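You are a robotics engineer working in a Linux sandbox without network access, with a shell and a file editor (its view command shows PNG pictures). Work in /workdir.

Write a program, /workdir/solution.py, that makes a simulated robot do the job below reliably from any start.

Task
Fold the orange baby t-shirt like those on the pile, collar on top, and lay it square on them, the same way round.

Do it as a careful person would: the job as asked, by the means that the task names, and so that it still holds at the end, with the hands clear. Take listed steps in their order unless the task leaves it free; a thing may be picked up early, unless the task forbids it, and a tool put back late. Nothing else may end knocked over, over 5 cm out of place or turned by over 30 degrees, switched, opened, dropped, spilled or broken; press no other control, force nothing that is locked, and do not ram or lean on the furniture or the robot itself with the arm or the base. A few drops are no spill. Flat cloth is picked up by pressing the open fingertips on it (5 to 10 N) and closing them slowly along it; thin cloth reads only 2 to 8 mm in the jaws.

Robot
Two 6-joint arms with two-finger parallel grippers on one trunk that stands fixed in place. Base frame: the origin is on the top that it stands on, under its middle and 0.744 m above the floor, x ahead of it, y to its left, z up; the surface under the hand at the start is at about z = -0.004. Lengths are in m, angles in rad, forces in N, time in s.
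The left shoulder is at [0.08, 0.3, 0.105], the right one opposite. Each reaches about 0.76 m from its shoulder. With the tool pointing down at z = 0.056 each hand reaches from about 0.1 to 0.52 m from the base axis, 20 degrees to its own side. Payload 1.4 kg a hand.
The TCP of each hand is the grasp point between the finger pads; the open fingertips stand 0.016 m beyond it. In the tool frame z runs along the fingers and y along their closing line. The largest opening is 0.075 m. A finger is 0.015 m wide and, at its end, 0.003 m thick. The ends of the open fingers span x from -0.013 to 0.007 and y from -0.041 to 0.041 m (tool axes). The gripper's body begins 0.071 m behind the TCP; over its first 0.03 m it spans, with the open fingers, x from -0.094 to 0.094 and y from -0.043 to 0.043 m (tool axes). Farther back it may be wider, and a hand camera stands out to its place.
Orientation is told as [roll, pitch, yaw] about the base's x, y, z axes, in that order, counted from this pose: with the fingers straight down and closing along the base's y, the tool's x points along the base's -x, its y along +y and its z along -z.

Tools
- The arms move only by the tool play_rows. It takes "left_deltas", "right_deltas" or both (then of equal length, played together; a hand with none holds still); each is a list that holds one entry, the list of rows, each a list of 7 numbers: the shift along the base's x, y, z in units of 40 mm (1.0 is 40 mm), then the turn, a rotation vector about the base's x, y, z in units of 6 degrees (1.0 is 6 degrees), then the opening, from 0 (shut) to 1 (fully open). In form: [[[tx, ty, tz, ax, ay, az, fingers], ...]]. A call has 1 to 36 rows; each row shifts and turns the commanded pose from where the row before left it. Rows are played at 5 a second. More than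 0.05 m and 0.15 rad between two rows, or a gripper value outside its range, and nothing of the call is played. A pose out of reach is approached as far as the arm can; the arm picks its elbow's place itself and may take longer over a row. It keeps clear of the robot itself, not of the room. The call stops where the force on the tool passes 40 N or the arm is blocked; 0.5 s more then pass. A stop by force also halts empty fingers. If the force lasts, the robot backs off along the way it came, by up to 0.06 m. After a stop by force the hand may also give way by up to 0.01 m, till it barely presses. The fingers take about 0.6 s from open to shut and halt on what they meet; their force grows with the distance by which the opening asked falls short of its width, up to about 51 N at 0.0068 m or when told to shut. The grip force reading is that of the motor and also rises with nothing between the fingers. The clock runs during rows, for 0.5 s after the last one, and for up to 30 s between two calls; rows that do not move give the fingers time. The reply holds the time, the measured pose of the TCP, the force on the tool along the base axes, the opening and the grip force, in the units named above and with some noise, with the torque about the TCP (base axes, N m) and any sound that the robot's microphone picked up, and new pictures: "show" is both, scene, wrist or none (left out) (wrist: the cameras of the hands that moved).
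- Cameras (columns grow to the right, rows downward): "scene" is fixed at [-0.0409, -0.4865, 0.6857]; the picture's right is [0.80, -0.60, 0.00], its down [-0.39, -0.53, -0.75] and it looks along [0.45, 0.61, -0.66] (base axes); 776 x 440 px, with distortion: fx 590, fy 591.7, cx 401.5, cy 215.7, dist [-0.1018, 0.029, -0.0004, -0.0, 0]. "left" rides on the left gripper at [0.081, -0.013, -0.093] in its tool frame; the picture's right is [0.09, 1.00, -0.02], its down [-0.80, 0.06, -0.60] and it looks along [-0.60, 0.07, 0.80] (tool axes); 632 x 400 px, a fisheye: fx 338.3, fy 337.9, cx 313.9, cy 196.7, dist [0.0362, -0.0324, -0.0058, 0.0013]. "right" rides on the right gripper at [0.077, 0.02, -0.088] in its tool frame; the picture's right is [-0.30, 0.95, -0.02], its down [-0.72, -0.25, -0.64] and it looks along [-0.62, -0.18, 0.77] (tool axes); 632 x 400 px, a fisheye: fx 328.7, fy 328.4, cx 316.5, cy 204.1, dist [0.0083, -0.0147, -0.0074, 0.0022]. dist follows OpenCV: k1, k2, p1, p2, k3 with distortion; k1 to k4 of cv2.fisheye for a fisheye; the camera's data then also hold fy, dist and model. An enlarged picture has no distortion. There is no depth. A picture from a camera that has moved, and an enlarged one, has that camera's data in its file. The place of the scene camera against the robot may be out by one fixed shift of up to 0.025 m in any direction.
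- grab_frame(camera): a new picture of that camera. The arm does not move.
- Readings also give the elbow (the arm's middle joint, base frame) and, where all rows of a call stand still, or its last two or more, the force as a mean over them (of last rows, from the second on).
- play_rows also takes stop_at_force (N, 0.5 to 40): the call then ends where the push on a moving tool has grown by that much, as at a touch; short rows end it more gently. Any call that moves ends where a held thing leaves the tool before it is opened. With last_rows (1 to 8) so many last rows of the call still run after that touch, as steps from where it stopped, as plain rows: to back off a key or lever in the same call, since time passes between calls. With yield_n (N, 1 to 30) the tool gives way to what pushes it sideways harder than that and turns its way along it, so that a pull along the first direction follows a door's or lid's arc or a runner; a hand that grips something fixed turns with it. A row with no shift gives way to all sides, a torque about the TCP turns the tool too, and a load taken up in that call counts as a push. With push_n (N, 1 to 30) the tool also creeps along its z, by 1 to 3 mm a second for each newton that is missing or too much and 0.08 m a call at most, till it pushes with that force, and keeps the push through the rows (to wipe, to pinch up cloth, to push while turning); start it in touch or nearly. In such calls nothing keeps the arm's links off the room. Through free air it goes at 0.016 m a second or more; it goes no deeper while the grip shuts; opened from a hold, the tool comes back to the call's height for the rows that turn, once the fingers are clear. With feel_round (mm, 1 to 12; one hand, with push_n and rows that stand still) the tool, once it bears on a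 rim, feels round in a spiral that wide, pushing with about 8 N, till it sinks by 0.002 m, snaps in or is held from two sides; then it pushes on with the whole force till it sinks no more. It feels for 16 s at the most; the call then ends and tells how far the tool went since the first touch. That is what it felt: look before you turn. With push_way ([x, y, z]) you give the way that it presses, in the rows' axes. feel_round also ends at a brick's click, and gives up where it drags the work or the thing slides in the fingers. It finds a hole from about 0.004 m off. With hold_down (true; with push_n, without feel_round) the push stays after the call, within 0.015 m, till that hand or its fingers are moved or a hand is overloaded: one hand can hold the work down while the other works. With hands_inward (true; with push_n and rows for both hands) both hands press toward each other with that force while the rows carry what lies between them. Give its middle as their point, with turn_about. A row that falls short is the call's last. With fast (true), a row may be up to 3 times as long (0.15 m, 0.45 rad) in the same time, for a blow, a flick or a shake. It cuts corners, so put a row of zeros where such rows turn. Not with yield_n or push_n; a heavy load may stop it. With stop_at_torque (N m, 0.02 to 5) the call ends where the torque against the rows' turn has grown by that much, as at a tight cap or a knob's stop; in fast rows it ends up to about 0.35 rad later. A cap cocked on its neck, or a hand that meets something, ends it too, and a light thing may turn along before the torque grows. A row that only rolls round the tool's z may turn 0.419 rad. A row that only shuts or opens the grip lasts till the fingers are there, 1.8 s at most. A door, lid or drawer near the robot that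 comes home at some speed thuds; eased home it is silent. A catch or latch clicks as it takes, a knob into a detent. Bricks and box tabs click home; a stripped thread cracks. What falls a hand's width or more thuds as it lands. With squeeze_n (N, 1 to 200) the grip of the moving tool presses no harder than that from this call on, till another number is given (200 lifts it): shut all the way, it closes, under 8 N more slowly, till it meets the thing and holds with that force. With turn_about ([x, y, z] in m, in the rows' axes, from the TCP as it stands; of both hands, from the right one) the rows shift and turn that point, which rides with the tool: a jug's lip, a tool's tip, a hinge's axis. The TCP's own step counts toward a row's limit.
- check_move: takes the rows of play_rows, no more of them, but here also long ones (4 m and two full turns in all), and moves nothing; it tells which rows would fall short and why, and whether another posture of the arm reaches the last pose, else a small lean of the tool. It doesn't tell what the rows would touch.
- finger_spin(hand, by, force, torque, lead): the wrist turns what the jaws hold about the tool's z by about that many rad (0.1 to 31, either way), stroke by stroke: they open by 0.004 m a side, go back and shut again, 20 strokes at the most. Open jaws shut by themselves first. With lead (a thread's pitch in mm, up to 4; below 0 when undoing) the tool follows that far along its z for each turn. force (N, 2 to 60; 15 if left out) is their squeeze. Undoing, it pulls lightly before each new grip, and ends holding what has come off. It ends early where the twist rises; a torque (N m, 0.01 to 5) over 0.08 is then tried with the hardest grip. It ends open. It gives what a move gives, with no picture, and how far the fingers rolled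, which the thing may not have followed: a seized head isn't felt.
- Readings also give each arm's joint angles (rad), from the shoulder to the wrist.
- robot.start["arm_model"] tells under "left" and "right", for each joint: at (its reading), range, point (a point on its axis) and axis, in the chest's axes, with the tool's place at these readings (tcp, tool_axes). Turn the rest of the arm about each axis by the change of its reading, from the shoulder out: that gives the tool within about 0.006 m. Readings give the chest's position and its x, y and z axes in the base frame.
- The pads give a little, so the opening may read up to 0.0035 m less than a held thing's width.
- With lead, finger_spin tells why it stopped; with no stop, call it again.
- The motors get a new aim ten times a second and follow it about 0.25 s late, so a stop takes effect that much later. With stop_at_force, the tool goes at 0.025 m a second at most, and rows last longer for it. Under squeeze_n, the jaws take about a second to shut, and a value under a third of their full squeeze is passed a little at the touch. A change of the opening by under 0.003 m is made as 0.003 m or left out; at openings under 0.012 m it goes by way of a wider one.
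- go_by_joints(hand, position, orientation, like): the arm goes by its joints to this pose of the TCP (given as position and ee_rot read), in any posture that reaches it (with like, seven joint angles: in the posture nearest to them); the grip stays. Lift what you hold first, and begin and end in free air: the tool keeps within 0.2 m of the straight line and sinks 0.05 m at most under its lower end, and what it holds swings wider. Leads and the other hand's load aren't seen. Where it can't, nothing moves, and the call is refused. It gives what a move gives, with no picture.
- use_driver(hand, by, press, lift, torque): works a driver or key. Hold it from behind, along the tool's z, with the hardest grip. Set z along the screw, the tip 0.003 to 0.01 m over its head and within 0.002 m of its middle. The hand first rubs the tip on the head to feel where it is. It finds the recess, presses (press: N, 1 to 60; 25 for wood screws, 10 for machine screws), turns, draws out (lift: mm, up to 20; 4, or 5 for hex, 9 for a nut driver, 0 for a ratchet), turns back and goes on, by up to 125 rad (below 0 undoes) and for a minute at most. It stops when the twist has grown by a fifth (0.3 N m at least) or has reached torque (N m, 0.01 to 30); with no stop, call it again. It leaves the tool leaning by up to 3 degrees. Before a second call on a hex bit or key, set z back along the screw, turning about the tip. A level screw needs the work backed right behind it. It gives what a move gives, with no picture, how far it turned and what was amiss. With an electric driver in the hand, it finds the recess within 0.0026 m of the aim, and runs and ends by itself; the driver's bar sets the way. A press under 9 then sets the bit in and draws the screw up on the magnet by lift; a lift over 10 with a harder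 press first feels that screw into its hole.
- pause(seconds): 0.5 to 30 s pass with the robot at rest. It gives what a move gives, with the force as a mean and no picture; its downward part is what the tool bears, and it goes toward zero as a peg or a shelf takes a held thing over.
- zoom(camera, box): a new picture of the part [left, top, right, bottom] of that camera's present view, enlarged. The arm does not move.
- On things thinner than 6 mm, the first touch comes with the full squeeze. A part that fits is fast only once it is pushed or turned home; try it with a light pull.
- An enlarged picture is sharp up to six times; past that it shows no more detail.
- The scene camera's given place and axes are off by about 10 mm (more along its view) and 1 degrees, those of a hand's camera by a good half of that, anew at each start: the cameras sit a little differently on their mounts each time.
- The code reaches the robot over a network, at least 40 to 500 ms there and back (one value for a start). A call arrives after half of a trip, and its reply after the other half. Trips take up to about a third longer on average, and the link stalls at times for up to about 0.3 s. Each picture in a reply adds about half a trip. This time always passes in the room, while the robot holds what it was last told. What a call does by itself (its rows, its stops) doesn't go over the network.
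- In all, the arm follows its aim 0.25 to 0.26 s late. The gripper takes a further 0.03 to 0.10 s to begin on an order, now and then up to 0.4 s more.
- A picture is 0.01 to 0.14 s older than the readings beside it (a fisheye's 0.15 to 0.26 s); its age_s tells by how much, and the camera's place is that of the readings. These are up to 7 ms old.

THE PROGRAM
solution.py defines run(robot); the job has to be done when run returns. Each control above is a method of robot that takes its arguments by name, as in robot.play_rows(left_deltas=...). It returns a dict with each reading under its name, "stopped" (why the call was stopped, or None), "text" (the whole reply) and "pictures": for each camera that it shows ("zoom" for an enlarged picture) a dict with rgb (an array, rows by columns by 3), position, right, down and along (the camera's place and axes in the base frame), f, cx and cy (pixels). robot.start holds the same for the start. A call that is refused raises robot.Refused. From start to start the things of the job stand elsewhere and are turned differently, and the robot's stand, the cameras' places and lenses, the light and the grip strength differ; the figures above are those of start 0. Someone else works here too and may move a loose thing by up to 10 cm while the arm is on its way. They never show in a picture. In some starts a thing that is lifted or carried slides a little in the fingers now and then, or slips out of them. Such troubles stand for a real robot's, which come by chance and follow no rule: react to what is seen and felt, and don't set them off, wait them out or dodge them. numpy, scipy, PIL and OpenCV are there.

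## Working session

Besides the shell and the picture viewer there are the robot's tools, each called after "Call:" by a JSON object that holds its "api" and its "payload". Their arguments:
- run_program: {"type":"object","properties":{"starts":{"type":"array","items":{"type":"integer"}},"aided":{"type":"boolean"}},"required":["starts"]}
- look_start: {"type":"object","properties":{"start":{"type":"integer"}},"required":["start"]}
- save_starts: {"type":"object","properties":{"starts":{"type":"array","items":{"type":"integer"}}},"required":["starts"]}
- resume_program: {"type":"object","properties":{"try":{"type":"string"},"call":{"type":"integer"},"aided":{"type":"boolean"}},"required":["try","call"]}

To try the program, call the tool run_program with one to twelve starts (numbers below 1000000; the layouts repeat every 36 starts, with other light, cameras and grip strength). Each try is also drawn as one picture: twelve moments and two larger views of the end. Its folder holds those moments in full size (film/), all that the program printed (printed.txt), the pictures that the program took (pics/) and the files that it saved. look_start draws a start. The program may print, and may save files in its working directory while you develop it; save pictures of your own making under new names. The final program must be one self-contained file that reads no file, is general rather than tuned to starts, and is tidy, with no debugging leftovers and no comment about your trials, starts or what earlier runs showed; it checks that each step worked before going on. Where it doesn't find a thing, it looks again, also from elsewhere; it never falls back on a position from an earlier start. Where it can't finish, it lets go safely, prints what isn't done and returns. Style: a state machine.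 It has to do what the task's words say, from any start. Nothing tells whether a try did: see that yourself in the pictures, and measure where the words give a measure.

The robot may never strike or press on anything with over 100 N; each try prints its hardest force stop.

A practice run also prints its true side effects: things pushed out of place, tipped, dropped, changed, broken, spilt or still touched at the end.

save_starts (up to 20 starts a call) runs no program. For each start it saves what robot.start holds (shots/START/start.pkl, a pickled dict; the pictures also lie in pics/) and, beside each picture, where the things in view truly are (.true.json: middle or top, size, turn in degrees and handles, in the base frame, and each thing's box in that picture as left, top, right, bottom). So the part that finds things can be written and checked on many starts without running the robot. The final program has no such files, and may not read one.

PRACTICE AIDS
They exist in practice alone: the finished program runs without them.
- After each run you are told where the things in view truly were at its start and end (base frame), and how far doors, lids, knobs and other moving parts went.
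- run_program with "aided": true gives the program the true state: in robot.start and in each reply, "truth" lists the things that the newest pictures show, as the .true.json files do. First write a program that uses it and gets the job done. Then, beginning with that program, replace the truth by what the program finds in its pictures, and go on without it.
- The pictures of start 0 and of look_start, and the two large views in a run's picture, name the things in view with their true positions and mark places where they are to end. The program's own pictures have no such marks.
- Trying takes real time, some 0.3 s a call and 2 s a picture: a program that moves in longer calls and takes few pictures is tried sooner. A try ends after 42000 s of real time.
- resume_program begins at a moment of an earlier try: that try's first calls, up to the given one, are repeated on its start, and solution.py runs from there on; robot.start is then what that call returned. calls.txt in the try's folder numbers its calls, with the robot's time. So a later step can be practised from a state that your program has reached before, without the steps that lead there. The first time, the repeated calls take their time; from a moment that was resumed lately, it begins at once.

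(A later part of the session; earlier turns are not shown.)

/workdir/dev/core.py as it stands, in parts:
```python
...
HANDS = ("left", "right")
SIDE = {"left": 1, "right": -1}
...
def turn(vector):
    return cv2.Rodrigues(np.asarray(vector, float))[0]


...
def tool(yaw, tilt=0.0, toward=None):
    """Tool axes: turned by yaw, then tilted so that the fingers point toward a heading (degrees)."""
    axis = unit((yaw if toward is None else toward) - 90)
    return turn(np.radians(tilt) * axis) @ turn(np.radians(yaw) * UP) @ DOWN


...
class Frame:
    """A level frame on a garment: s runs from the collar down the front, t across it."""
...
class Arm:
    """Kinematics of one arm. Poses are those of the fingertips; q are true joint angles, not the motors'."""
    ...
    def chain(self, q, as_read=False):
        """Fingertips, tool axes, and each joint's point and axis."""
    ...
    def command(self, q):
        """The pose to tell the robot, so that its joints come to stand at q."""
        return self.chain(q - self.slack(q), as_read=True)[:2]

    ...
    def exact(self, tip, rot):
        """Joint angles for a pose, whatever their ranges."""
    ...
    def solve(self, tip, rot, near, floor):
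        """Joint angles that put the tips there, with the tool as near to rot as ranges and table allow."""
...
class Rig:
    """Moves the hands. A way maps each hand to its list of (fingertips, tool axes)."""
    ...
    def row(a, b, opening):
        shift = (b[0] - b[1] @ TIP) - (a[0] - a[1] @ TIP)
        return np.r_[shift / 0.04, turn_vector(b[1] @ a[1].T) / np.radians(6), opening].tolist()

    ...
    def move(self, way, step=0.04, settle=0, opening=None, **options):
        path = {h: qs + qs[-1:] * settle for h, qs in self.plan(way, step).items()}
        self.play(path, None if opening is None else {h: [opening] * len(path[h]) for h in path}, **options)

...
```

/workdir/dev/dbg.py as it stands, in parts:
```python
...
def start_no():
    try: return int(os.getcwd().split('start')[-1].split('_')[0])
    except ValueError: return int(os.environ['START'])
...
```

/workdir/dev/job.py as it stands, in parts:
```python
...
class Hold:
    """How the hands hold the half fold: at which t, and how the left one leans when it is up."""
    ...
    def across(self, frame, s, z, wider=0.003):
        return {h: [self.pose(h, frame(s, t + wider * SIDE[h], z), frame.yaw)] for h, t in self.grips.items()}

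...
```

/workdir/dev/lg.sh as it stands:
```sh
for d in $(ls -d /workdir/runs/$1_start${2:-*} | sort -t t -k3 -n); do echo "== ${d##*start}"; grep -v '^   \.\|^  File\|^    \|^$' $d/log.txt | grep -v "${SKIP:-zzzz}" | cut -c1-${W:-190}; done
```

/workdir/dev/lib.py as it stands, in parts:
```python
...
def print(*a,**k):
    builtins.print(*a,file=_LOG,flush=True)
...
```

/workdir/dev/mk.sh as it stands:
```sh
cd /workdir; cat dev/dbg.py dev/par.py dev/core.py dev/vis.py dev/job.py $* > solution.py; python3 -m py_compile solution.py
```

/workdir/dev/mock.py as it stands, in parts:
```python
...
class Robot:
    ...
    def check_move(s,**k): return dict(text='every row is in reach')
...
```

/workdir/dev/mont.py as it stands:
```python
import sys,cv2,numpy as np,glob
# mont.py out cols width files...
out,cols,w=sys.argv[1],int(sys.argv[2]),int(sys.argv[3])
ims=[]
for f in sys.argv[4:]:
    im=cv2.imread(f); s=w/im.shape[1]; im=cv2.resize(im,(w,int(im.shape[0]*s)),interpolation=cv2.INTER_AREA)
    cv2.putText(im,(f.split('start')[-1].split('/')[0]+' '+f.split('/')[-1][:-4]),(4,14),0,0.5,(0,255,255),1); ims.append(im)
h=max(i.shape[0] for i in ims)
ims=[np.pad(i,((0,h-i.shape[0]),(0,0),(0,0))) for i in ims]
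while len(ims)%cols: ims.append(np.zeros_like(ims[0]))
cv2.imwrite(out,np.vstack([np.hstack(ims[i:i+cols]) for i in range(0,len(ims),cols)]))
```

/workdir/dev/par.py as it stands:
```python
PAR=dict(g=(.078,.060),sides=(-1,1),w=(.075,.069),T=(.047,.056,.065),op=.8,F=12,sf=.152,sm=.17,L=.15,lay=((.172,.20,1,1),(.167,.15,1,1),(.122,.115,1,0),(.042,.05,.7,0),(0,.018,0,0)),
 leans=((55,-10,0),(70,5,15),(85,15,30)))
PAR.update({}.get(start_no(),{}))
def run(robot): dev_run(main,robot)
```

Call:
{"api": "run_program", "payload": {"starts": [3,6,12,13,15,16,17,20,22,26,27,33], "aided": true}}

```text
start 3: the program ran to its end; ended at 129 s after 70 calls; force stops 0; side effects: none; picture: runs/028_start3/film.png
truly, at the start (base frame, m): orange baby t-shirt middle [0.278, 0.133, -0.006], its own corners (two of the hem, then the upper outer ends) [[0.486, 0.045, -0.006], [0.423, 0.306, -0.004], [0.143, 0.315, -0.005], [0.242, -0.091, -0.005]], the middle of its top edge [0.121, 0.095, -0.007], 100% lying open; folded blue baby t-shirt middle [0.287, 0.48, 0.042], turned 79.0 degrees; folded yellow baby t-shirt middle [0.283, 0.485, 0.022], turned 81.0 degrees; folded green baby t-shirt middle [0.29, 0.49, 0.001], turned 78.0 degrees
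truly, at the end (base frame, m): orange baby t-shirt middle [0.304, 0.479, 0.068], its own corners (two of the hem, then the upper outer ends) [[0.267, 0.483, 0.063], [0.284, 0.579, 0.046], [0.291, 0.479, 0.059], [0.262, 0.498, 0.053]], the middle of its top edge [0.21, 0.494, 0.053], 31% lying open; folded blue baby t-shirt middle [0.287, 0.48, 0.042], turned 79.0 degrees; folded yellow baby t-shirt middle [0.283, 0.485, 0.022], turned 81.0 degrees; folded green baby t-shirt middle [0.29, 0.49, 0.001], turned 78.0 degrees

start 6: the program ran to its end; ended at 126 s after 68 calls; force stops 0; side effects: none; picture: runs/028_start6/film.png
truly, at the start (base frame, m): orange baby t-shirt middle [0.347, 0.028, -0.004], its own corners (two of the hem, then the upper outer ends) [[0.513, -0.125, -0.004], [0.542, 0.142, -0.002], [0.282, 0.245, -0.003], [0.237, -0.17, -0.003]], the middle of its top edge [0.187, 0.045, -0.005], 100% lying open; folded blue baby t-shirt middle [0.393, 0.396, 0.044], turned 78.0 degrees; folded yellow baby t-shirt middle [0.389, 0.401, 0.024], turned 79.0 degrees; folded green baby t-shirt middle [0.396, 0.406, 0.004], turned 76.0 degrees
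truly, at the end (base frame, m): orange baby t-shirt middle [0.399, 0.392, 0.072], its own corners (two of the hem, then the upper outer ends) [[0.359, 0.388, 0.055], [0.355, 0.445, 0.057], [0.364, 0.401, 0.06], [0.355, 0.431, 0.078]], the middle of its top edge [0.307, 0.406, 0.055], 28% lying open; folded blue baby t-shirt middle [0.393, 0.396, 0.044], turned 78.0 degrees; folded yellow baby t-shirt middle [0.389, 0.401, 0.024], turned 79.0 degrees; folded green baby t-shirt middle [0.396, 0.406, 0.004], turned 76.0 degrees

start 12: the program ran to its end; ended at 39 s after 24 calls; force stops 0; side effects: none; picture: runs/028_start12/film.png
truly, at the start (base frame, m): orange baby t-shirt middle [0.292, -0.086, -0.007], its own corners (two of the hem, then the upper outer ends) [[0.48, -0.213, -0.007], [0.468, 0.056, -0.005], [0.196, 0.119, -0.007], [0.214, -0.298, -0.006]], the middle of its top edge [0.131, -0.093, -0.008], 100% lying open; folded blue baby t-shirt middle [0.269, 0.312, 0.041], turned 64.0 degrees
truly, at the end (base frame, m): orange baby t-shirt middle [0.292, -0.086, -0.007], its own corners (two of the hem, then the upper outer ends) [[0.48, -0.213, -0.007], [0.468, 0.056, -0.005], [0.196, 0.119, -0.007], [0.214, -0.298, -0.006]], the middle of its top edge [0.131, -0.093, -0.008], 100% lying open; folded blue baby t-shirt middle [0.269, 0.312, 0.041], turned 64.0 degrees; folded yellow baby t-shirt middle [0.266, 0.318, 0.021], turned 65.0 degrees; folded green baby t-shirt middle [0.273, 0.319, 0.0], turned 62.0 degrees

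start 13: the program ran to its end; ended at 133 s after 69 calls; force stops 0; side effects: none; picture: runs/028_start13/film.png
truly, at the start (base frame, m): orange baby t-shirt middle [0.252, 0.06, -0.006], its own corners (two of the hem, then the upper outer ends) [[0.438, -0.069, -0.007], [0.43, 0.2, -0.004], [0.158, 0.266, -0.006], [0.171, -0.152, -0.006]], the middle of its top edge [0.092, 0.055, -0.007], 100% lying open; folded blue baby t-shirt middle [0.355, 0.361, 0.041], turned 111.0 degrees; folded yellow baby t-shirt middle [0.353, 0.354, 0.021], turned 112.0 degrees; folded green baby t-shirt middle [0.356, 0.36, 0.001], turned 109.0 degrees
truly, at the end (base frame, m): orange baby t-shirt middle [0.354, 0.371, 0.068], its own corners (two of the hem, then the upper outer ends) [[0.326, 0.35, 0.061], [0.298, 0.395, 0.062], [0.322, 0.355, 0.062], [0.291, 0.382, 0.055]], the middle of its top edge [0.26, 0.355, 0.051], 29% lying open; folded blue baby t-shirt middle [0.355, 0.361, 0.041], turned 111.0 degrees; folded yellow baby t-shirt middle [0.353, 0.354, 0.021], turned 112.0 degrees; folded green baby t-shirt middle [0.356, 0.36, 0.001], turned 109.0 degrees

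start 15: the program ran to its end; ended at 63 s after 36 calls; force stops 0; side effects: baby tee is still touched; picture: runs/028_start15/film.png
truly, at the start (base frame, m): orange baby t-shirt middle [0.321, 0.013, -0.001], its own corners (two of the hem, then the upper outer ends) [[0.544, -0.024, -0.001], [0.422, 0.216, 0.001], [0.148, 0.16, 0.0], [0.337, -0.213, 0.0]], the middle of its top edge [0.177, -0.059, -0.001], 100% lying open; folded blue baby t-shirt middle [0.257, 0.374, 0.047], turned 61.0 degrees; folded yellow baby t-shirt middle [0.253, 0.373, 0.027], turned 62.0 degrees; folded green baby t-shirt middle [0.261, 0.374, 0.007], turned 59.0 degrees
truly, at the end (base frame, m): orange baby t-shirt middle [0.311, -0.002, 0.0], its own corners (two of the hem, then the upper outer ends) [[0.533, -0.034, -0.001], [0.403, 0.202, 0.002], [0.133, 0.128, -0.001], [0.311, -0.211, -0.001]], the middle of its top edge [0.179, -0.089, 0.0], 100% lying open; folded green baby t-shirt middle [0.261, 0.374, 0.007], turned 59.0 degrees; folded yellow baby t-shirt middle [0.253, 0.373, 0.027], turned 62.0 degrees; folded blue baby t-shirt middle [0.257, 0.374, 0.047], turned 61.0 degrees

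start 16: the program ran to its end; ended at 97 s after 56 calls; force stops 0; side effects: baby tee is still touched; picture: runs/028_start16/film.png
truly, at the start (base frame, m): orange baby t-shirt middle [0.243, 0.023, -0.002], its own corners (two of the hem, then the upper outer ends) [[0.369, -0.165, -0.002], [0.46, 0.088, 0.0], [0.231, 0.249, -0.001], [0.09, -0.144, -0.001]], the middle of its top edge [0.092, 0.077, -0.003], 100% lying open; folded blue baby t-shirt middle [0.258, 0.385, 0.046], turned 50.0 degrees; folded yellow baby t-shirt middle [0.254, 0.383, 0.026], turned 51.0 degrees; folded green baby t-shirt middle [0.262, 0.383, 0.006], turned 48.0 degrees
truly, at the end (base frame, m): orange baby t-shirt middle [0.223, 0.3, 0.189], its own corners (two of the hem, then the upper outer ends) [[0.232, 0.274, 0.126], [0.298, 0.368, 0.12], [0.246, 0.314, 0.138], [0.235, 0.312, 0.132]], the middle of its top edge [0.2, 0.306, 0.097], 15% lying open; folded blue baby t-shirt middle [0.258, 0.385, 0.046], turned 50.0 degrees; folded yellow baby t-shirt middle [0.254, 0.383, 0.026], turned 51.0 degrees; folded green baby t-shirt middle [0.262, 0.383, 0.006], turned 48.0 degrees

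start 17: the program ran to its end; ended at 125 s after 68 calls; force stops 0; side effects: none; picture: runs/028_start17/film.png
truly, at the start (base frame, m): orange baby t-shirt middle [0.353, 0.083, -0.006], its own corners (two of the hem, then the upper outer ends) [[0.53, -0.058, -0.006], [0.539, 0.211, -0.004], [0.272, 0.295, -0.005], [0.258, -0.123, -0.005]], the middle of its top edge [0.192, 0.088, -0.007], 100% lying open; folded blue baby t-shirt middle [0.381, 0.434, 0.042], turned 83.0 degrees; folded yellow baby t-shirt middle [0.377, 0.432, 0.022], turned 84.0 degrees; folded green baby t-shirt middle [0.383, 0.439, 0.002], turned 82.0 degrees
truly, at the end (base frame, m): orange baby t-shirt middle [0.385, 0.43, 0.066], its own corners (two of the hem, then the upper outer ends) [[0.328, 0.425, 0.058], [0.349, 0.5, 0.059], [0.341, 0.448, 0.064], [0.322, 0.447, 0.053]], the middle of its top edge [0.291, 0.446, 0.052], 30% lying open; folded blue baby t-shirt middle [0.381, 0.434, 0.042], turned 83.0 degrees; folded yellow baby t-shirt middle [0.377, 0.432, 0.022], turned 84.0 degrees; folded green baby t-shirt middle [0.383, 0.439, 0.002], turned 82.0 degrees

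start 20: the program ran to its end; ended at 125 s after 65 calls; force stops 0; side effects: baby tee is still touched; picture: runs/028_start20/film.png
truly, at the start (base frame, m): orange baby t-shirt middle [0.323, -0.058, -0.008], its own corners (two of the hem, then the upper outer ends) [[0.522, -0.166, -0.008], [0.484, 0.101, -0.006], [0.206, 0.137, -0.007], [0.265, -0.277, -0.007]], the middle of its top edge [0.163, -0.081, -0.008], 100% lying open; folded blue baby t-shirt middle [0.281, 0.366, 0.04], turned 119.0 degrees; folded yellow baby t-shirt middle [0.282, 0.363, 0.02], turned 120.0 degrees
truly, at the end (base frame, m): orange baby t-shirt middle [0.243, 0.306, 0.121], its own corners (two of the hem, then the upper outer ends) [[0.249, 0.303, 0.052], [0.213, 0.377, 0.057], [0.236, 0.33, 0.082], [0.242, 0.315, 0.06]], the middle of its top edge [0.218, 0.287, 0.034], 15% lying open; folded blue baby t-shirt middle [0.281, 0.366, 0.04], turned 119.0 degrees; folded yellow baby t-shirt middle [0.282, 0.363, 0.02], turned 120.0 degrees; folded green baby t-shirt middle [0.283, 0.369, 0.0], turned 117.0 degrees

start 22: the program ran to its end; ended at 124 s after 87 calls; force stops 0; side effects: baby tee is still touched; picture: runs/028_start22/film.png
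truly, at the start (base frame, m): orange baby t-shirt middle [0.255, -0.032, -0.002], its own corners (two of the hem, then the upper outer ends) [[0.466, -0.116, -0.003], [0.397, 0.145, 0.0], [0.117, 0.148, -0.002], [0.224, -0.257, -0.002]], the middle of its top edge [0.1, -0.073, -0.003], 100% lying open; folded blue baby t-shirt middle [0.238, 0.324, 0.045], turned 77.0 degrees; folded yellow baby t-shirt middle [0.234, 0.329, 0.025], turned 78.0 degrees; folded green baby t-shirt middle [0.241, 0.334, 0.005], turned 75.0 degrees
truly, at the end (base frame, m): orange baby t-shirt middle [0.234, 0.261, 0.205], its own corners (two of the hem, then the upper outer ends) [[0.242, 0.228, 0.139], [0.313, 0.305, 0.136], [0.254, 0.244, 0.158], [0.254, 0.274, 0.15]], the middle of its top edge [0.234, 0.269, 0.116], 13% lying open; folded blue baby t-shirt middle [0.238, 0.324, 0.045], turned 77.0 degrees; folded yellow baby t-shirt middle [0.234, 0.329, 0.025], turned 78.0 degrees; folded green baby t-shirt middle [0.241, 0.334, 0.005], turned 75.0 degrees

start 26: the program ran to its end; ended at 58 s after 36 calls; force stops 0; side effects: baby tee is still touched; picture: runs/028_start26/film.png
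truly, at the start (base frame, m): orange baby t-shirt middle [0.306, 0.033, -0.002], its own corners (two of the hem, then the upper outer ends) [[0.521, -0.039, -0.002], [0.438, 0.217, 0.0], [0.159, 0.205, -0.001], [0.287, -0.192, -0.001]], the middle of its top edge [0.153, -0.016, -0.002], 100% lying open; folded blue baby t-shirt middle [0.251, 0.464, 0.046], turned 82.0 degrees; folded yellow baby t-shirt middle [0.246, 0.469, 0.026], turned 83.0 degrees; folded green baby t-shirt middle [0.253, 0.474, 0.006], turned 81.0 degrees
truly, at the end (base frame, m): orange baby t-shirt middle [0.295, 0.023, -0.001], its own corners (two of the hem, then the upper outer ends) [[0.509, -0.049, -0.002], [0.424, 0.207, 0.001], [0.145, 0.186, -0.002], [0.258, -0.184, -0.003]], the middle of its top edge [0.148, -0.036, -0.002], 100% lying open

start 27: the program ran to its end; ended at 140 s after 68 calls; force stops 0; side effects: none; picture: runs/028_start27/film.png
truly, at the start (base frame, m): orange baby t-shirt middle [0.366, 0.113, 0.0], its own corners (two of the hem, then the upper outer ends) [[0.578, 0.036, 0.0], [0.502, 0.294, 0.002], [0.222, 0.289, 0.001], [0.341, -0.112, 0.001]], the middle of its top edge [0.211, 0.068, 0.0], 100% lying open; folded blue baby t-shirt middle [0.331, 0.44, 0.048], turned 102.0 degrees; folded yellow baby t-shirt middle [0.327, 0.43, 0.028], turned 104.0 degrees; folded green baby t-shirt middle [0.331, 0.439, 0.008], turned 101.0 degrees
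truly, at the end (base frame, m): orange baby t-shirt middle [0.341, 0.444, 0.074], its own corners (two of the hem, then the upper outer ends) [[0.294, 0.388, 0.063], [0.273, 0.472, 0.067], [0.291, 0.425, 0.066], [0.291, 0.458, 0.08]], the middle of its top edge [0.25, 0.431, 0.06], 29% lying open; folded blue baby t-shirt middle [0.331, 0.44, 0.048], turned 102.0 degrees; folded yellow baby t-shirt middle [0.327, 0.43, 0.028], turned 104.0 degrees; folded green baby t-shirt middle [0.331, 0.439, 0.008], turned 101.0 degrees

start 33: the program ran to its end; ended at 141 s after 68 calls; force stops 0; side effects: none; picture: runs/028_start33/film.png
truly, at the start (base frame, m): orange baby t-shirt middle [0.387, 0.106, -0.003], its own corners (two of the hem, then the upper outer ends) [[0.589, 0.004, -0.003], [0.543, 0.269, -0.001], [0.265, 0.297, -0.002], [0.336, -0.115, -0.002]], the middle of its top edge [0.228, 0.078, -0.003], 100% lying open; folded blue baby t-shirt middle [0.392, 0.454, 0.045], turned 73.0 degrees; folded yellow baby t-shirt middle [0.387, 0.459, 0.025], turned 74.0 degrees; folded green baby t-shirt middle [0.395, 0.462, 0.005], turned 71.0 degrees
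truly, at the end (base frame, m): orange baby t-shirt middle [0.403, 0.442, 0.072], its own corners (two of the hem, then the upper outer ends) [[0.338, 0.422, 0.059], [0.387, 0.547, 0.052], [0.367, 0.447, 0.061], [0.37, 0.473, 0.075]], the middle of its top edge [0.311, 0.463, 0.057], 29% lying open; folded blue baby t-shirt middle [0.392, 0.454, 0.045], turned 73.0 degrees; folded yellow baby t-shirt middle [0.387, 0.459, 0.025], turned 74.0 degrees; folded green baby t-shirt middle [0.395, 0.462, 0.005], turned 71.0 degrees
```

```bash
cd /workdir && SKIP='chk\|calib\|pile\|^shirt\|^r\|Traceb' bash dev/lg.sh 028
```

```text
== 3
side -1 cost 0 lean 20
shut left w=0.0034 off=[-1.  4. -6.]
shut right w=0.0038 off=[-6. -3. -7.]
strip [0.    0.334] [152. 158. 164. 168. 168. 162. 156. 150.] ([0.0, -15.0, 0.0], 1.1) [[334, -25, -4], [342, 38, -4], [107, -22, -4], [65, 20, -1], [5, -2, -4]]
draw 0.0 turn 0 skew 0 (70, 5, 15) 0.047
shut left w=0.0062 off=[-9.  7. -7.] right w=0.0064 off=[-5. -3. -2.]
hang [[47, 17, -119], [20, 117, -106], [34, 13, -72], [23, 21, -107], [-3, 4, -138]]
end [[69, -1, 11], [67, 97, -6], [93, 0, 7], [61, 13, 1], [11, -1, 1]] top 0.049 mid [106.   2.  16.] blue ([0.0, 0.0, 0.0], 0.0)
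== 6
side -1 cost 0 lean 20
shut left w=0.0033 off=[1. 2. 1.]
shut right w=0.003 off=[-7. -3.  3.]
strip [-0.008  0.33 ] [152. 150. 148. 148. 148. 142. 138. 132.] ([-8.0, -0.0, 0.0], -2.0) [[339, -10, 3], [344, 17, 3], [101, -41, 3], [67, 40, 13], [7, -2, 3]]
draw 0.0 turn 0 skew 0 (55, -10, 0) 0.047
shut left w=0.0063 off=[1. 4. 1.] right w=0.0063 off=[-1.  2.  9.]
hang [[57, -11, -124], [30, 58, -135], [39, -8, -102], [-1, 32, -97], [6, -17, -142]]
end [[57, -15, 1], [42, 40, 3], [60, -1, 6], [45, 26, 24], [3, -8, 1]] top 0.044 mid [96. -3. 18.] blue ([0.0, 0.0, 0.0], 0.0)
== 12
AttributeError: 'NoneType' object has no attribute 'origin'
== 13
side -1 cost 4 lean 20
shut left w=0.0035 off=[3. 2. 1.]
shut right w=0.0032 off=[ 0. -1.  4.]
strip [-0.006  0.322] [132. 150. 146. 148. 144. 140. 136.] ([-6.0, -7.0, 0.0], 0.6) [[318, 5, 2], [335, 25, 2], [92, -45, 2], [53, 34, 11], [-5, 4, 2]]
draw 0.0 turn 0 skew 0 (55, -10, 0) 0.047
shut left w=0.0065 off=[-0.  3. -0.] right w=0.0065 off=[-2. -0.  9.]
hang [[34, -4, -123], [25, 53, -130], [16, 1, -105], [-5, 27, -117], [-24, 0, -151]]
end [[58, 0, 10], [48, 52, 11], [56, 6, 11], [37, 43, 4], [-2, 28, 0]] top 0.041 mid [92. 10. 17.] blue ([0.0, 0.0, 0.0], 0.0)
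== 15
side -1 cost 0 lean 35
shut left w=0.0037 off=[ 0.  5. -6.]
   !! call None [('right', 'row 4 (row 4: the arm would meet the other arm; short by 0.01 m and 0.035 rad)')]
<run_path>.Trouble: a move was cut short
== 16
no sight right -25 None
no sight right 25 None
no sight right -50 None
side -1 cost 7 lean 20
shut left w=0.0034 off=[ 5. -1.  2.]
shut right w=0.0041 off=[-1. -3. -8.]
strip [-0.014  0.318] [148. 154. 154. 156. 158. 156. 150. 146.] ([-14.0, -2.0, 0.0], -1.5) [[330, -13, 1], [344, 34, 1], [112, -32, 1], [62, 37, 9], [4, 0, 1]]
draw 0.0 turn 0 skew 0 (55, -10, 0) 0.047
shut left w=0.0061 off=[-2.  4.  1.] right w=0.0065 off=[-4. -3.  2.]
   !! call None [('left ', 'row 26 (row 26: the arm would meet the other arm; short by 0.012 m and 0.052 rad)'), ('right', 'row 26 (row 26: the arm would meet the other arm; short by 0.018 m
<run_path>.Trouble: a move was cut short
== 17
no sight right -25 None
side -1 cost 0 lean 20
shut left w=0.0032 off=[ 2.  2. -2.]
shut right w=0.003 off=[-7. -1. -7.]
strip [-0.004  0.334] [158. 160. 160. 160. 160. 158. 156. 152.] ([-4.0, -9.0, 0.0], 1.0) [[328, -12, -1], [345, 49, -1], [96, -36, -1], [51, 32, 7], [3, 2, 0]]
draw 0.0 turn 0 skew 0 (55, -10, 0) 0.047
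shut left w=0.007 off=[-1.  2. -1.] right w=0.0066 off=[-3. -4.  1.]
hang [[24, -2, -125], [47, 79, -136], [15, 7, -100], [10, 11, -121], [0, -1, -141]]
end [[37, -15, 6], [49, 62, 7], [48, 9, 12], [29, 6, 1], [-2, 1, 0]] top 0.038 mid [93. -3. 14.] blue ([0.0, 0.0, 0.0], 0.0)
== 20
side -1 cost 0 lean 35
shut left w=0.0033 off=[ 1.  3. -6.]
shut right w=0.0033 off=[ -2.  -1. -10.]
strip [-0.01   0.336] [162. 164. 162. 162. 160. 156. 146. 140.] ([-10.0, -4.0, 0.0], -1.7) [[346, 0, -4], [350, 37, -4], [105, -22, -5], [68, 36, 0], [14, -4, -4]]
draw 0.0 turn 0 skew 20 (85, 15, 30) 0.047
shut left w=0.0067 off=[-2.  4. -3.] right w=0.007 off=[-6. -4. -2.]
hang [[30, 28, -130], [56, 66, -109], [20, 27, -88], [15, 27, -111], [1, 17, -141]]
   !! call None [('left ', 'row 9 (row 9: joint 6 at its end (1 is at the shoulder); short by 0.01 m and 0.07 rad)')]
<run_path>.Trouble: a move was cut short
== 22
no sight right -25 None
side -1 cost 0 lean 35
shut left w=0.0034 off=[2. 4. 2.]
shut right w=0.0029 off=[-0.  0. -1.]
strip [-0.008  0.324] [146. 128. 140. 142. 142. 142. 142. 140.] ([-8.0, -7.0, 0.0], -0.5) [[335, -9, 3], [345, 30, 3], [103, -34, 2], [72, 19, 6], [6, 5, 3]]
draw 0.0 turn 0 skew -30 (55, -10, 0) 0.056
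shut left w=0.0062 off=[-2.  3.  1.] right w=0.006 off=[ 1. -2.  5.]
   !! call stopped in row 28 (left hand): the arm was blocked (arm near the other arm); the commanded pose is now the measured one [('left ', 'row 28 (row 28: the arm would meet the other ar
<run_path>.Trouble: a move was cut short
== 26
side -1 cost 0 lean 20
shut left w=0.0036 off=[2. 2. 5.]
   !! call None [('right', 'row 1 (row 1: the arm would meet the other arm; short by 0.013 m and 0.035 rad)')]
<run_path>.Trouble: a move was cut short
== 27
side -1 cost 0 lean 20
shut left w=0.0042 off=[-0.  3. -1.]
shut right w=0.0026 off=[-4. -5.  2.]
strip [-0.004  0.33 ] [150. 120. 152. 152. 152. 148. 144. 138.] ([-4.0, -2.0, 0.0], -1.5) [[337, -42, 3], [329, 1, 3], [89, -39, 2], [67, 42, 15], [-2, -3, 3]]
draw 0.002 turn 0 skew 0 (55, -10, 0) 0.047
shut left w=0.0065 off=[-2.  4. -2.] right w=0.0057 off=[ 0. -2.  5.]
hang [[35, -37, -141], [33, 53, -138], [25, -7, -111], [10, 28, -93], [7, -9, -149]]
end [[42, -43, 5], [39, 43, 9], [47, -6, 8], [54, 26, 22], [8, 8, 2]] top 0.043 mid [100.   2.  16.] blue ([0.0, 0.0, 0.0], 0.0)
== 33
side -1 cost 0 lean 20
shut left w=0.0033 off=[1. 3. 4.]
shut right w=0.0029 off=[-6. -4. -3.]
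strip [-0.008  0.332] [142. 146. 148. 148. 150. 150. 150. 148.] ([-8.0, -4.0, 0.0], -0.3) [[341, -32, 2], [348, 34, 2], [111, -34, 2], [72, 42, 16], [6, 1, 3]]
draw 0.002 turn -1 skew 0 (55, -10, 0) 0.047
shut left w=0.0051 off=[-0.  4.  3.] right w=0.0068 off=[-3. -2.  4.]
hang [[26, -11, -130], [36, 100, -126], [38, 4, -103], [12, 31, -94], [16, -5, -143]]
end [[47, -46, 4], [57, 87, -3], [67, -14, 6], [62, 12, 20], [9, -15, 2]] top 0.044 mid [103.  -8.  17.] blue ([0.0, 0.0, 0.0], 0.0)
```

```bash
cd /workdir; grep -h -A1 chk runs/027*/log.txt | sort | uniq | head -8; grep -h 'calib\|sight' runs/028_start12/log.txt runs/028_start16/log.txt; tail -5 runs/028_start12/log.txt; python3 - <<'EOF'
import pickle,numpy as np
np.set_printoptions(suppress=True,precision=4,linewidth=150)
exec(open('dev/core.py').read())
s=pickle.load(open('shots/0/start.pkl','rb'))
for h in HANDS:
    a=Arm(s['arm_model'][h],np.array(s['chest position']),s['pictures'][h])
    print(np.c_[a.points,a.axes,a.zero,a.ranges.T]); print(a.tip,a.wrist,a.links,a.lens)
EOF
```

```text
   chk left hand would fall short: row 10 (row 10: the arm would meet the robot's body; short by 0.006 m and 0.0 rad; another posture of the arm reaches the last pose)
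   chk left hand would fall short: row 10 (row 10: the arm would meet the robot's body; short by 0.019 m and 0.0 rad; another posture of the arm reaches the last pose)
   chk left hand would fall short: row 22 (row 22: the arm would meet the other arm; short by 0.026 m and 0.0 rad; another posture of the arm reaches the last pose)
   chk left hand would fall short: row 22 (row 22: the arm would meet the other arm; short by 0.028 m and 0.0 rad; another posture of the arm reaches the last pose)
   chk left hand would fall short: row 23, 24 (row 23: the arm would meet the other arm; short by 0.025 m and 0.0 rad; another posture of the arm reaches the last pose)
   chk left hand would fall short: row 23, 24, 26 (row 23: the arm would meet the other arm; short by 0.009 m and 0.0 rad; another posture of the arm reaches the last pose)
   chk left hand would fall short: row 6, 7, 8, 9 (row 6: the arm would meet the robot's body; short by 0.005 m and 0.0 rad; no clear posture reaches the last pose from here; it
   chk left hand would fall short: row 6, 7, 8, 9 (row 6: the arm would meet the robot's body; short by 0.009 m and 0.0 rad; no clear posture reaches the last pose from here; it
calib [ 3.  2.  6.  2. 12.  2.  8.  8.] size 0.984 [ 0.   0.   0.1  1.8 -0.5 -2.7] [ 0.  -0.   0.   2.5 -0.2 -1.3]
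no sight right -25 None
no sight right 25 None
no sight right -50 None
calib [0. 4. 2. 2. 5.] size 0.982 [-0.  -0.1 -0.1 -1.8 -0.6  0.2] [-0.1  0.1  0.1  1.4 -0.6  1.9]
  File "solution.py", line 28, in diff
    def diff(A,B): return np.round(B.local(A.origin)*1e3).tolist(),round(float(A.yaw-B.yaw),1)
                                           ^^^^^^^^
AttributeError: 'NoneType' object has no attribute 'origin'

[[ 0.0599  0.2999  0.064   0.      0.     -1.      0.012  -2.4931  2.9294]
 [ 0.0799  0.2996  0.1049  0.0121  0.9999  0.      0.4431 -1.4459  1.9695]
 [ 0.1931  0.2983  0.3434  0.0121  0.9999  0.      1.2746  0.4908  2.9643]
 [ 0.4442  0.2952  0.3669  0.0121  0.9999  0.      1.4364 -1.4459  1.4459]
 [ 0.4828  0.2948  0.2924  0.9998 -0.0121 -0.0125  1.5567  0.1249  3.0167]
 [ 0.4429  0.2948  0.2576  0.0127  0.014   0.9998  0.0168 -1.9695  1.9695]]
[0.4    0.2925 0.1112] [-0.041   0.     -0.1823] [np.float64(0.02000224987345174), np.float64(0.2640041195146698), np.float64(0.2522163084185749), np.float64(0.07401171500210255)] [ 0.0841 -0.0131 -0.1092]
[[ 0.0599 -0.3001  0.064   0.      0.      1.      0.0098 -2.4931  2.9294]
 [ 0.0799 -0.2999  0.1049 -0.0098  1.      0.      0.4477 -1.4459  1.9695]
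 [ 0.1942 -0.2988  0.3429 -0.0098  1.      0.      1.2748  0.4903  2.9643]
 [ 0.4454 -0.2963  0.3652 -0.0098  1.      0.      1.4411 -1.4459  1.4459]
 [ 0.4833 -0.2959  0.2904 -0.9997 -0.0098  0.0219  1.5539  0.1249  3.0167]
 [ 0.443  -0.2957  0.256  -0.0221  0.0166 -0.9996  0.0181 -1.9695  1.9695]]
[ 0.3987 -0.293   0.1099] [-0.041   0.     -0.1823] [np.float64(0.020000999975001255), np.float64(0.26402594492666687), np.float64(0.2522002746585396), np.float64(0.07395199394291922)] [ 0.0796  0.0206 -0.1033]
```

```bash
cd /workdir && python3 dev/mont.py dev/m.png 2 776 runs/028_start15/film/11* runs/028_start26/film/11* runs/024_start13/film/11* runs/028_start22/film/11*
```

```text
(no output)
```

View /workdir/dev/m.png

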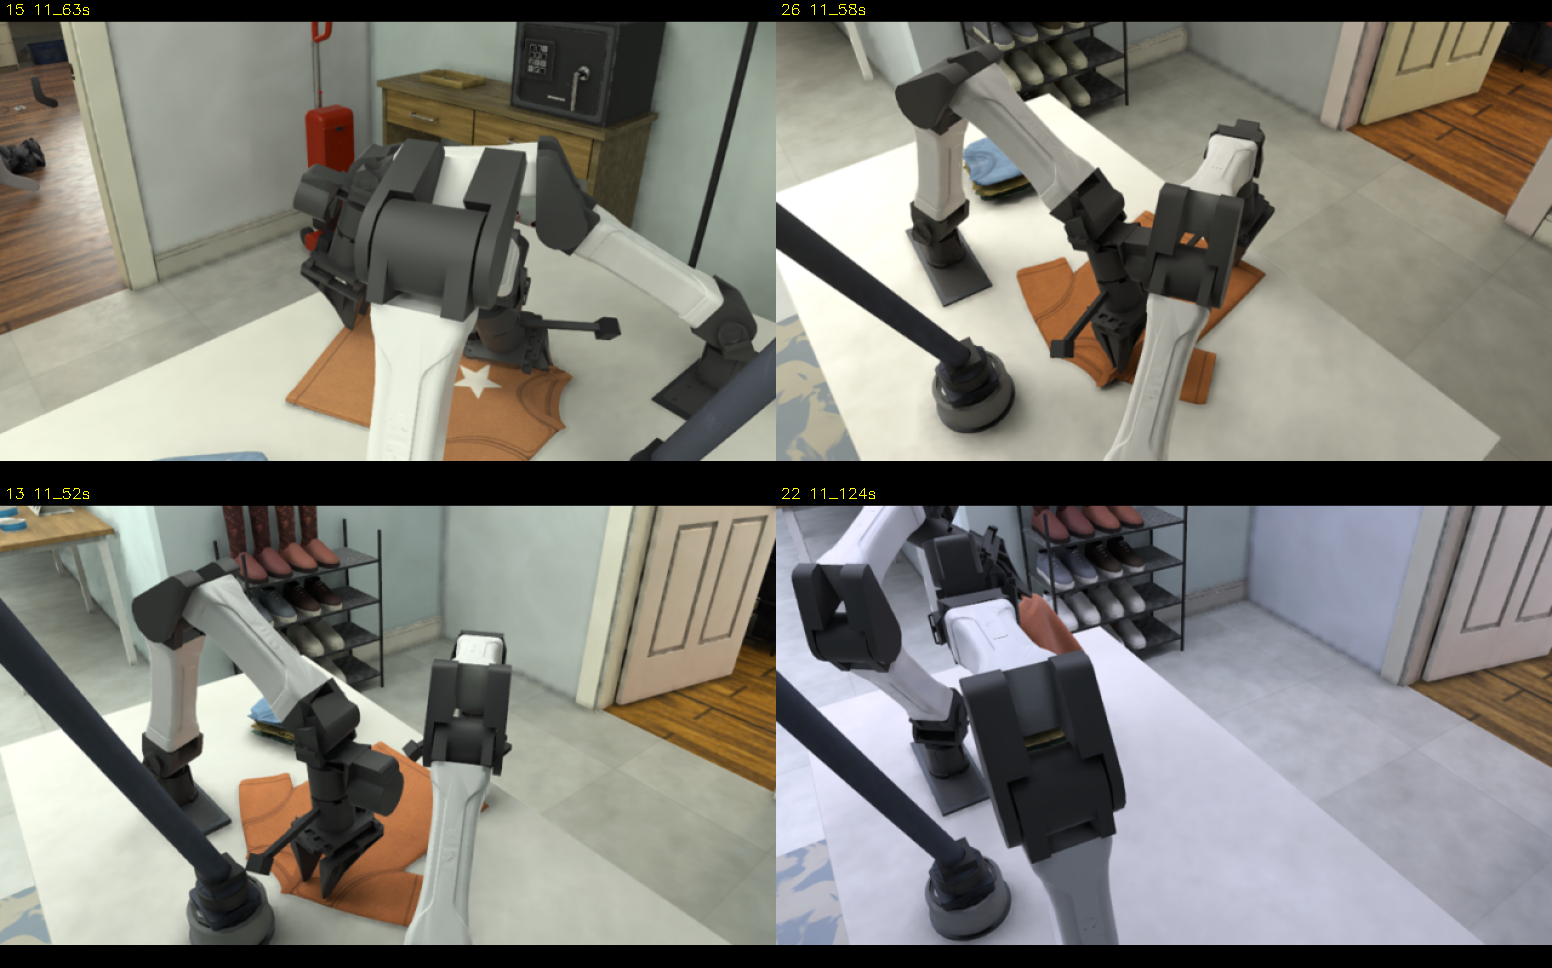

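```bash
cd /workdir && cat > dev/sph.py <<'EOF'
SPH=np.array([[0,0,0,.04,.055],[0,.02,0,.105,.055]]+[[1,.02,0,z,.04] for z in(.16,.21,.26,.31)]+[[1,.02,0,.369,.06]]
 +[[2,.034+f*.238,0,.427-f*.058,r] for f,r in((0,.055),(.2,.045),(.4,.04),(.6,.04),(.8,.04),(1,.045))]
 +[[3,.31,0,.35,.035],[3,.345,0,.295,.045],[4,.272,0,.295,.04],[5,.272,0,.245,.04],[5,.272,.065,.2,.035],[5,.272,-.065,.2,.035],[5,.272,0,.2,.05],[5,.31,0,.18,.03],[5,.25,0,.15,.03],[5,.231,0,.125,.015],[5,.2,0,.25,.015],[5,.147,0,.222,.025]])
def links(a,q):
    rot,shift=np.eye(3),np.zeros(3); out=[]
    for point,axis,angle in zip(a.points,a.axes,q-a.zero):
        step=turn(axis*angle); shift=shift+rot@(point-step@point); rot=rot@step; out.append((rot,shift))
    return out
def rel(a,q):
    c=a.offsets+np.array([0,0,np.pi/2,-np.pi/2,0,0])*a.signs
    if not hasattr(a,'L0'): a.L0=links(a,c)
    L=links(a,q); R=np.array([r@r0.T for (r,_),(r0,_) in zip(L,a.L0)]); T=np.array([s+r@(a.base-s0) for r,(_,s),(_,s0) in zip(R,L,a.L0)])
    return R,T
def centres(a,q,S=SPH):
    R,T=rel(a,q); k=S[:,0].astype(int); return np.einsum('nij,nj->ni',R[k],S[:,1:4])+T[k]
def clearance(A,qs):
    c=[centres(A[h],q) for h,q in zip(HANDS,qs)]; r=SPH[:,4]
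    d=lambda a,b:np.linalg.norm(a[:,None]-b,axis=2)-r[:,None]-r
    own=(SPH[:,:1]<=1)&(SPH[:,0]>=3)
    return min(d(*c).min(),*[d(x,x)[own].min() for x in c],*[(np.hypot(x[:,0],x[:,1])-r-.03).min() for x in c])
EOF
cat > dev/probe2.py <<'EOF'
import re
def main(robot):
    b=Rig(robot); A=b.arms; rng=np.random.default_rng(start_no()); U=rng.uniform; data=[]
    b.move({h:[([.3,.3*SIDE[h],.16],tool(0,12))] for h in HANDS},opening=[0.1,0.6][start_no()%2])
    for a in A.values(): a.slack=lambda q:0
    q0=np.array([A[h].exact(*b.command[h]) for h in HANDS]); t0=time.time()
    def jig(r,s=.4): return turn(rng.normal(0,s,3))@r
    while len(data)<900 and time.time()-t0<900:
        k=rng.integers(5)
        if k<=1:
            F=Frame([U(.06,.25),U(-.2,.15),U(0,.3)*rng.integers(2)],U(-30,45)); P=[(F(0,0),jig(tool(F.yaw))),(F(U(.2,.3),0),jig(tool(F.yaw)))]
        elif k<=3:
            F=Frame([U(.08,.4),U(0,.5),U(0,.26)],U(-60,50)); H=Hold(U(.02,.06),(U(0,100),U(-20,40),U(0,30))); P=[(w[0][0],jig(w[0][1])) for w in H.across(F,0,0).values()]
        else: P=[([U(.03,.35),U(-.25,.4)*SIDE[h],U(0,.25)],jig(tool(U(-120,120)))) for h in HANDS]
        q1=np.array([A[h].solve(np.array(p,float),r,q,-1) for h,(p,r),q in zip(HANDS,P,q0)])
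        fs=np.linspace(0,1,41); c=np.array([clearance(A,q0+f*(q1-q0)) for f in fs])
        if c.min()>0.025: continue
        i0=max(np.argmax(c<.04)-1,0); i1=np.argmax(c<-.025) if c.min()<-.025 else 40
        fs=np.r_[np.linspace(0,fs[i0],13)[1:],np.linspace(fs[i0],fs[i1],25)[1:]]; Q=q0+fs[:,None,None]*(q1-q0); rows={}
        for i,h in enumerate(HANDS):
            poses=[b.command[h]]+[A[h].command(q) for q in Q[:,i]]; rows[h+'_deltas']=[[b.row(x,y,b.opening[h]) for x,y in zip(poses,poses[1:])]]
        try: data.append((Q,robot.check_move(**rows)['text']))
        except robot.Refused: pass
    pickle.dump((robot.start,data),open('chk.pkl','wb'))
EOF
python3 - <<'EOF'
import pickle,numpy as np
np.set_printoptions(suppress=True,precision=3,linewidth=150)
exec(open('dev/core.py').read()+open('dev/sph.py').read())
s=pickle.load(open('shots/0/start.pkl','rb'))
a=Arm(s['arm_model']['left'],np.array(s['chest position']),s['pictures']['left'])
c=a.offsets+np.array([0,0,np.pi/2,-np.pi/2,0,0])*a.signs
t,r,p,x=a.chain(c); print(t-a.base,r,p-a.base,a.offsets,centres(a,a.zero)[[6,12,22]])
EOF
bash dev/mk.sh dev/sph.py dev/probe2.py
```

```text
[ 0.231 -0.     0.113] [[-1.  0.  0.]
 [ 0.  1. -0.]
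 [-0. -0. -1.]] [[ 0.     0.     0.064]
 [ 0.02  -0.     0.105]
 [ 0.02   0.     0.369]
 [ 0.272 -0.     0.369]
 [ 0.312  0.     0.295]
 [ 0.272  0.     0.26 ]] [-0.    -0.     0.241  2.901  1.571  0.   ] [[0.193 0.298 0.343]
 [0.444 0.295 0.367]
 [0.4   0.293 0.124]]
```

Call:
{"api": "run_program", "payload": {"starts": [32,33], "aided": true}}

```text
start 32: the program ran to its end; ended at 214 s after 901 calls; force stops 0; side effects: none; picture: runs/029_start32/film.png
truly, at the start (base frame, m): orange baby t-shirt middle [0.296, 0.015, -0.006], its own corners (two of the hem, then the upper outer ends) [[0.462, -0.139, -0.006], [0.491, 0.128, -0.003], [0.232, 0.232, -0.005], [0.185, -0.183, -0.005]], the middle of its top edge [0.136, 0.033, -0.006], 100% lying open; folded blue baby t-shirt middle [0.339, 0.296, 0.042], turned 82.0 degrees
truly, at the end (base frame, m): orange baby t-shirt middle [0.296, 0.015, -0.006], its own corners (two of the hem, then the upper outer ends) [[0.462, -0.139, -0.006], [0.491, 0.128, -0.003], [0.232, 0.232, -0.005], [0.185, -0.183, -0.005]], the middle of its top edge [0.136, 0.033, -0.006], 100% lying open; folded blue baby t-shirt middle [0.339, 0.296, 0.042], turned 82.0 degrees; folded green baby t-shirt middle [0.342, 0.306, 0.002], turned 80.0 degrees

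start 33: the program ran to its end; ended at 413 s after 901 calls; force stops 0; side effects: none; picture: runs/029_start33/film.png
truly, at the start (base frame, m): orange baby t-shirt middle [0.387, 0.106, -0.003], its own corners (two of the hem, then the upper outer ends) [[0.589, 0.004, -0.003], [0.543, 0.269, -0.001], [0.265, 0.297, -0.002], [0.336, -0.115, -0.002]], the middle of its top edge [0.228, 0.078, -0.003], 100% lying open; folded blue baby t-shirt middle [0.392, 0.454, 0.045], turned 73.0 degrees; folded yellow baby t-shirt middle [0.387, 0.459, 0.025], turned 74.0 degrees; folded green baby t-shirt middle [0.395, 0.462, 0.005], turned 71.0 degrees
truly, at the end (base frame, m): orange baby t-shirt middle [0.387, 0.106, -0.003], its own corners (two of the hem, then the upper outer ends) [[0.589, 0.004, -0.003], [0.543, 0.269, -0.001], [0.265, 0.297, -0.002], [0.336, -0.115, -0.002]], the middle of its top edge [0.228, 0.078, -0.003], 100% lying open; folded blue baby t-shirt middle [0.392, 0.454, 0.045], turned 73.0 degrees; folded yellow baby t-shirt middle [0.387, 0.459, 0.025], turned 74.0 degrees; folded green baby t-shirt middle [0.395, 0.462, 0.005], turned 71.0 degrees
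```

```bash
cd /workdir && cat runs/029*/log.txt | tail; cat > dev/fits.py <<'EOF'
import pickle,numpy as np,re,glob,collections
np.set_printoptions(suppress=True,precision=3,linewidth=170)
exec(open('dev/core.py').read()+open('dev/sph.py').read())
X=[];cnt=collections.Counter()
for f in glob.glob('runs/*/chk.pkl'):
    s,data=pickle.load(open(f,'rb')); A={h:Arm(s['arm_model'][h],np.array(s['chest position']),s['pictures'][h]) for h in HANDS}
    for Q,t in data:
        m=sorted((int(a),b) for a,b in re.findall(r'\(row (\d+): ([^;]*);',t)); k,why=m[0] if m else (37,'free'); cnt[why]+=1
        def add(i,l): X.append((l,[rel(A[h],q) for h,q in zip(HANDS,Q[i])],Q[i],[A[h].lens for h in HANDS]))
        if 'meet' in why: add(k-1,why)
        for i in (k-2,k-6,k-12):
            if i>=10: add(i,'free')
print(cnt); pickle.dump(X,open('dev/X.pkl','wb'))
EOF
python3 dev/fits.py
```

```text
   . 1 1.3 ('l', [7, -5, 5], 2, 8.2) ('r', [0, 4, 5], 2, 8.2)
   . 1 1.4 ('l', [6, -4, 6], 3, 45.1) ('r', [-1, 5, 3], 3, 45.1)
Counter({'free': 1404, 'the arm would meet the other arm': 265, "the arm would meet the robot's body": 131})
```

```bash
cd /workdir && cat > dev/fits2.py <<'EOF'
import pickle,numpy as np,collections
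np.set_printoptions(suppress=True,precision=3,linewidth=170)
exec(open('dev/core.py').read()+open('dev/sph.py').read())
X=pickle.load(open('dev/X.pkl','rb')); lab=np.array([0 if x[0]=='free' else 1 if 'other' in x[0] else 2 for x in X])
R=np.array([[x[1][i][0] for i in(0,1)] for x in X]); T=np.array([[x[1][i][1] for i in(0,1)] for x in X])
def cen(S):
    k=S[:,0].astype(int); return np.einsum('mhnij,nj->mhni',R[:,:,k],S[:,1:4])+T[:,:,k]
if __name__=='__main__':
    S=SPH; c=cen(S); r=S[:,4]; n=len(r)
    d=np.linalg.norm(c[:,0,:,None]-c[:,1,None],axis=3)-r[:,None]-r; m=d.reshape(len(X),-1).min(1); am=d.reshape(len(X),-1).argmin(1)
    pc=lambda v:np.percentile(v*1e3,[0,1,5,25,50,75,95,99,100]).round()
    print('other coll',pc(m[lab==1])); print('free',pc(m[lab==0]))
    for i in range(n):
        s=(am//n==i)|(am%n==i)
        if (s&(lab==1)).any(): print(i,S[i],(s&(lab==1)).sum(),pc(m[s&(lab==1)])[[0,4,8]],'free min',round(m[s&(lab==0)].min()*1e3))
    t=(np.hypot(c[...,0],c[...,1])-r).reshape(len(X),-1); cc=c.reshape(len(X),-1,3)[np.arange(len(X)),t.argmin(1)]
    for z in np.arange(-.05,.5,.05):
        s=(cc[:,2]>z)&(cc[:,2]<z+.05)
        if (s&(lab==2)).any(): print('z',z.round(2),np.sort(t.min(1)[s&(lab==2)]*1e3).round()[::2],'free',np.sort(t.min(1)[s&(lab==0)]*1e3).round()[:5])
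EOF
python3 dev/fits2.py
```

```text
other coll [-42. -35. -28. -20. -15.  -6.   7.  17.  26.]
free [-48. -36. -30. -11.   9.  43. 238. 382. 480.]
0 [0.    0.    0.    0.04  0.055] 1 [-42. -42. -42.] free min -30
1 [0.    0.02  0.    0.105 0.055] 10 [-24.  -3.   2.] free min -43
2 [1.   0.02 0.   0.16 0.04] 6 [-39. -20.   8.] free min -38
3 [1.   0.02 0.   0.21 0.04] 16 [-33. -21.  -9.] free min -41
4 [1.   0.02 0.   0.26 0.04] 23 [-33. -18.  14.] free min -37
5 [1.   0.02 0.   0.31 0.04] 9 [-23.  -8.   0.] free min -26
6 [1.    0.02  0.    0.369 0.06 ] 31 [-31.  -9.  26.] free min -48
7 [2.    0.034 0.    0.427 0.055] 2 [-15.   4.  24.] free min 3
8 [2.    0.082 0.    0.415 0.045] 2 [5. 5. 5.] free min -34
9 [2.    0.129 0.    0.404 0.04 ] 16 [-22.  -6.  10.] free min -44
10 [2.    0.177 0.    0.392 0.04 ] 8 [-29. -22. -10.] free min -31
11 [2.    0.224 0.    0.381 0.04 ] 10 [-18. -12.  -5.] free min -38
12 [2.    0.272 0.    0.369 0.045] 16 [-22. -10.   8.] free min -39
13 [3.    0.31  0.    0.35  0.035] 19 [-26. -10.  10.] free min -42
14 [3.    0.345 0.    0.295 0.045] 157 [-31. -14.  24.] free min -48
15 [4.    0.272 0.    0.295 0.04 ] 26 [-28. -16.  13.] free min -41
16 [5.    0.272 0.    0.245 0.04 ] 5 [-20. -17.  -9.] free min -40
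17 [5.    0.272 0.065 0.2   0.035] 47 [-42. -20.  14.] free min -47
18 [ 5.     0.272 -0.065  0.2    0.035] 19 [-35. -18.  -0.] free min -47
19 [5.    0.272 0.    0.2   0.05 ] 3 [-26. -23.  -2.] free min -43
20 [5.   0.31 0.   0.18 0.03] 14 [-26. -12.  13.] free min -42
21 [5.   0.25 0.   0.15 0.03] 5 [-29. -18. -10.] free min -42
22 [5.    0.231 0.    0.125 0.015] 2 [-28. -24. -21.] free min -34
23 [5.    0.2   0.    0.25  0.015] 13 [-35. -15.  -4.] free min -42
24 [5.    0.147 0.    0.222 0.025] 62 [-31. -10.  26.] free min -43
z 0.0 [ 44. 122.] free [41. 45. 49. 52. 71.]
z 0.05 [10. 13. 19. 20. 31. 36. 41.] free [ 2. 12. 12. 14. 19.]
z 0.1 [  1.   8.  10.  13.  18.  34.  54.  82.  97. 101. 114. 180. 250.] free [0. 2. 3. 4. 4.]
z 0.15 [  3.  17.  21.  74. 103. 113. 165. 166. 228.] free [2. 4. 5. 6. 7.]
z 0.2 [ -2.  50.  63.  68.  75. 151. 162. 216.] free [-6. -4. -4. -3. -3.]
z 0.25 [ 24.  29.  86. 119. 129. 131. 154. 192.] free [-7. -6. -6. -4. -3.]
z 0.3 [  1.  30.  44.  58.  96. 103. 111. 137. 147. 167. 176. 196. 219.] free [-5. -5. -5. -5. -5.]
z 0.35 [ 93. 119. 120. 187. 188. 206. 216.] free [-6. -6. -3. -2. -0.]
z 0.4 [230.] free [-6. -4. -4. -0. -0.]
```

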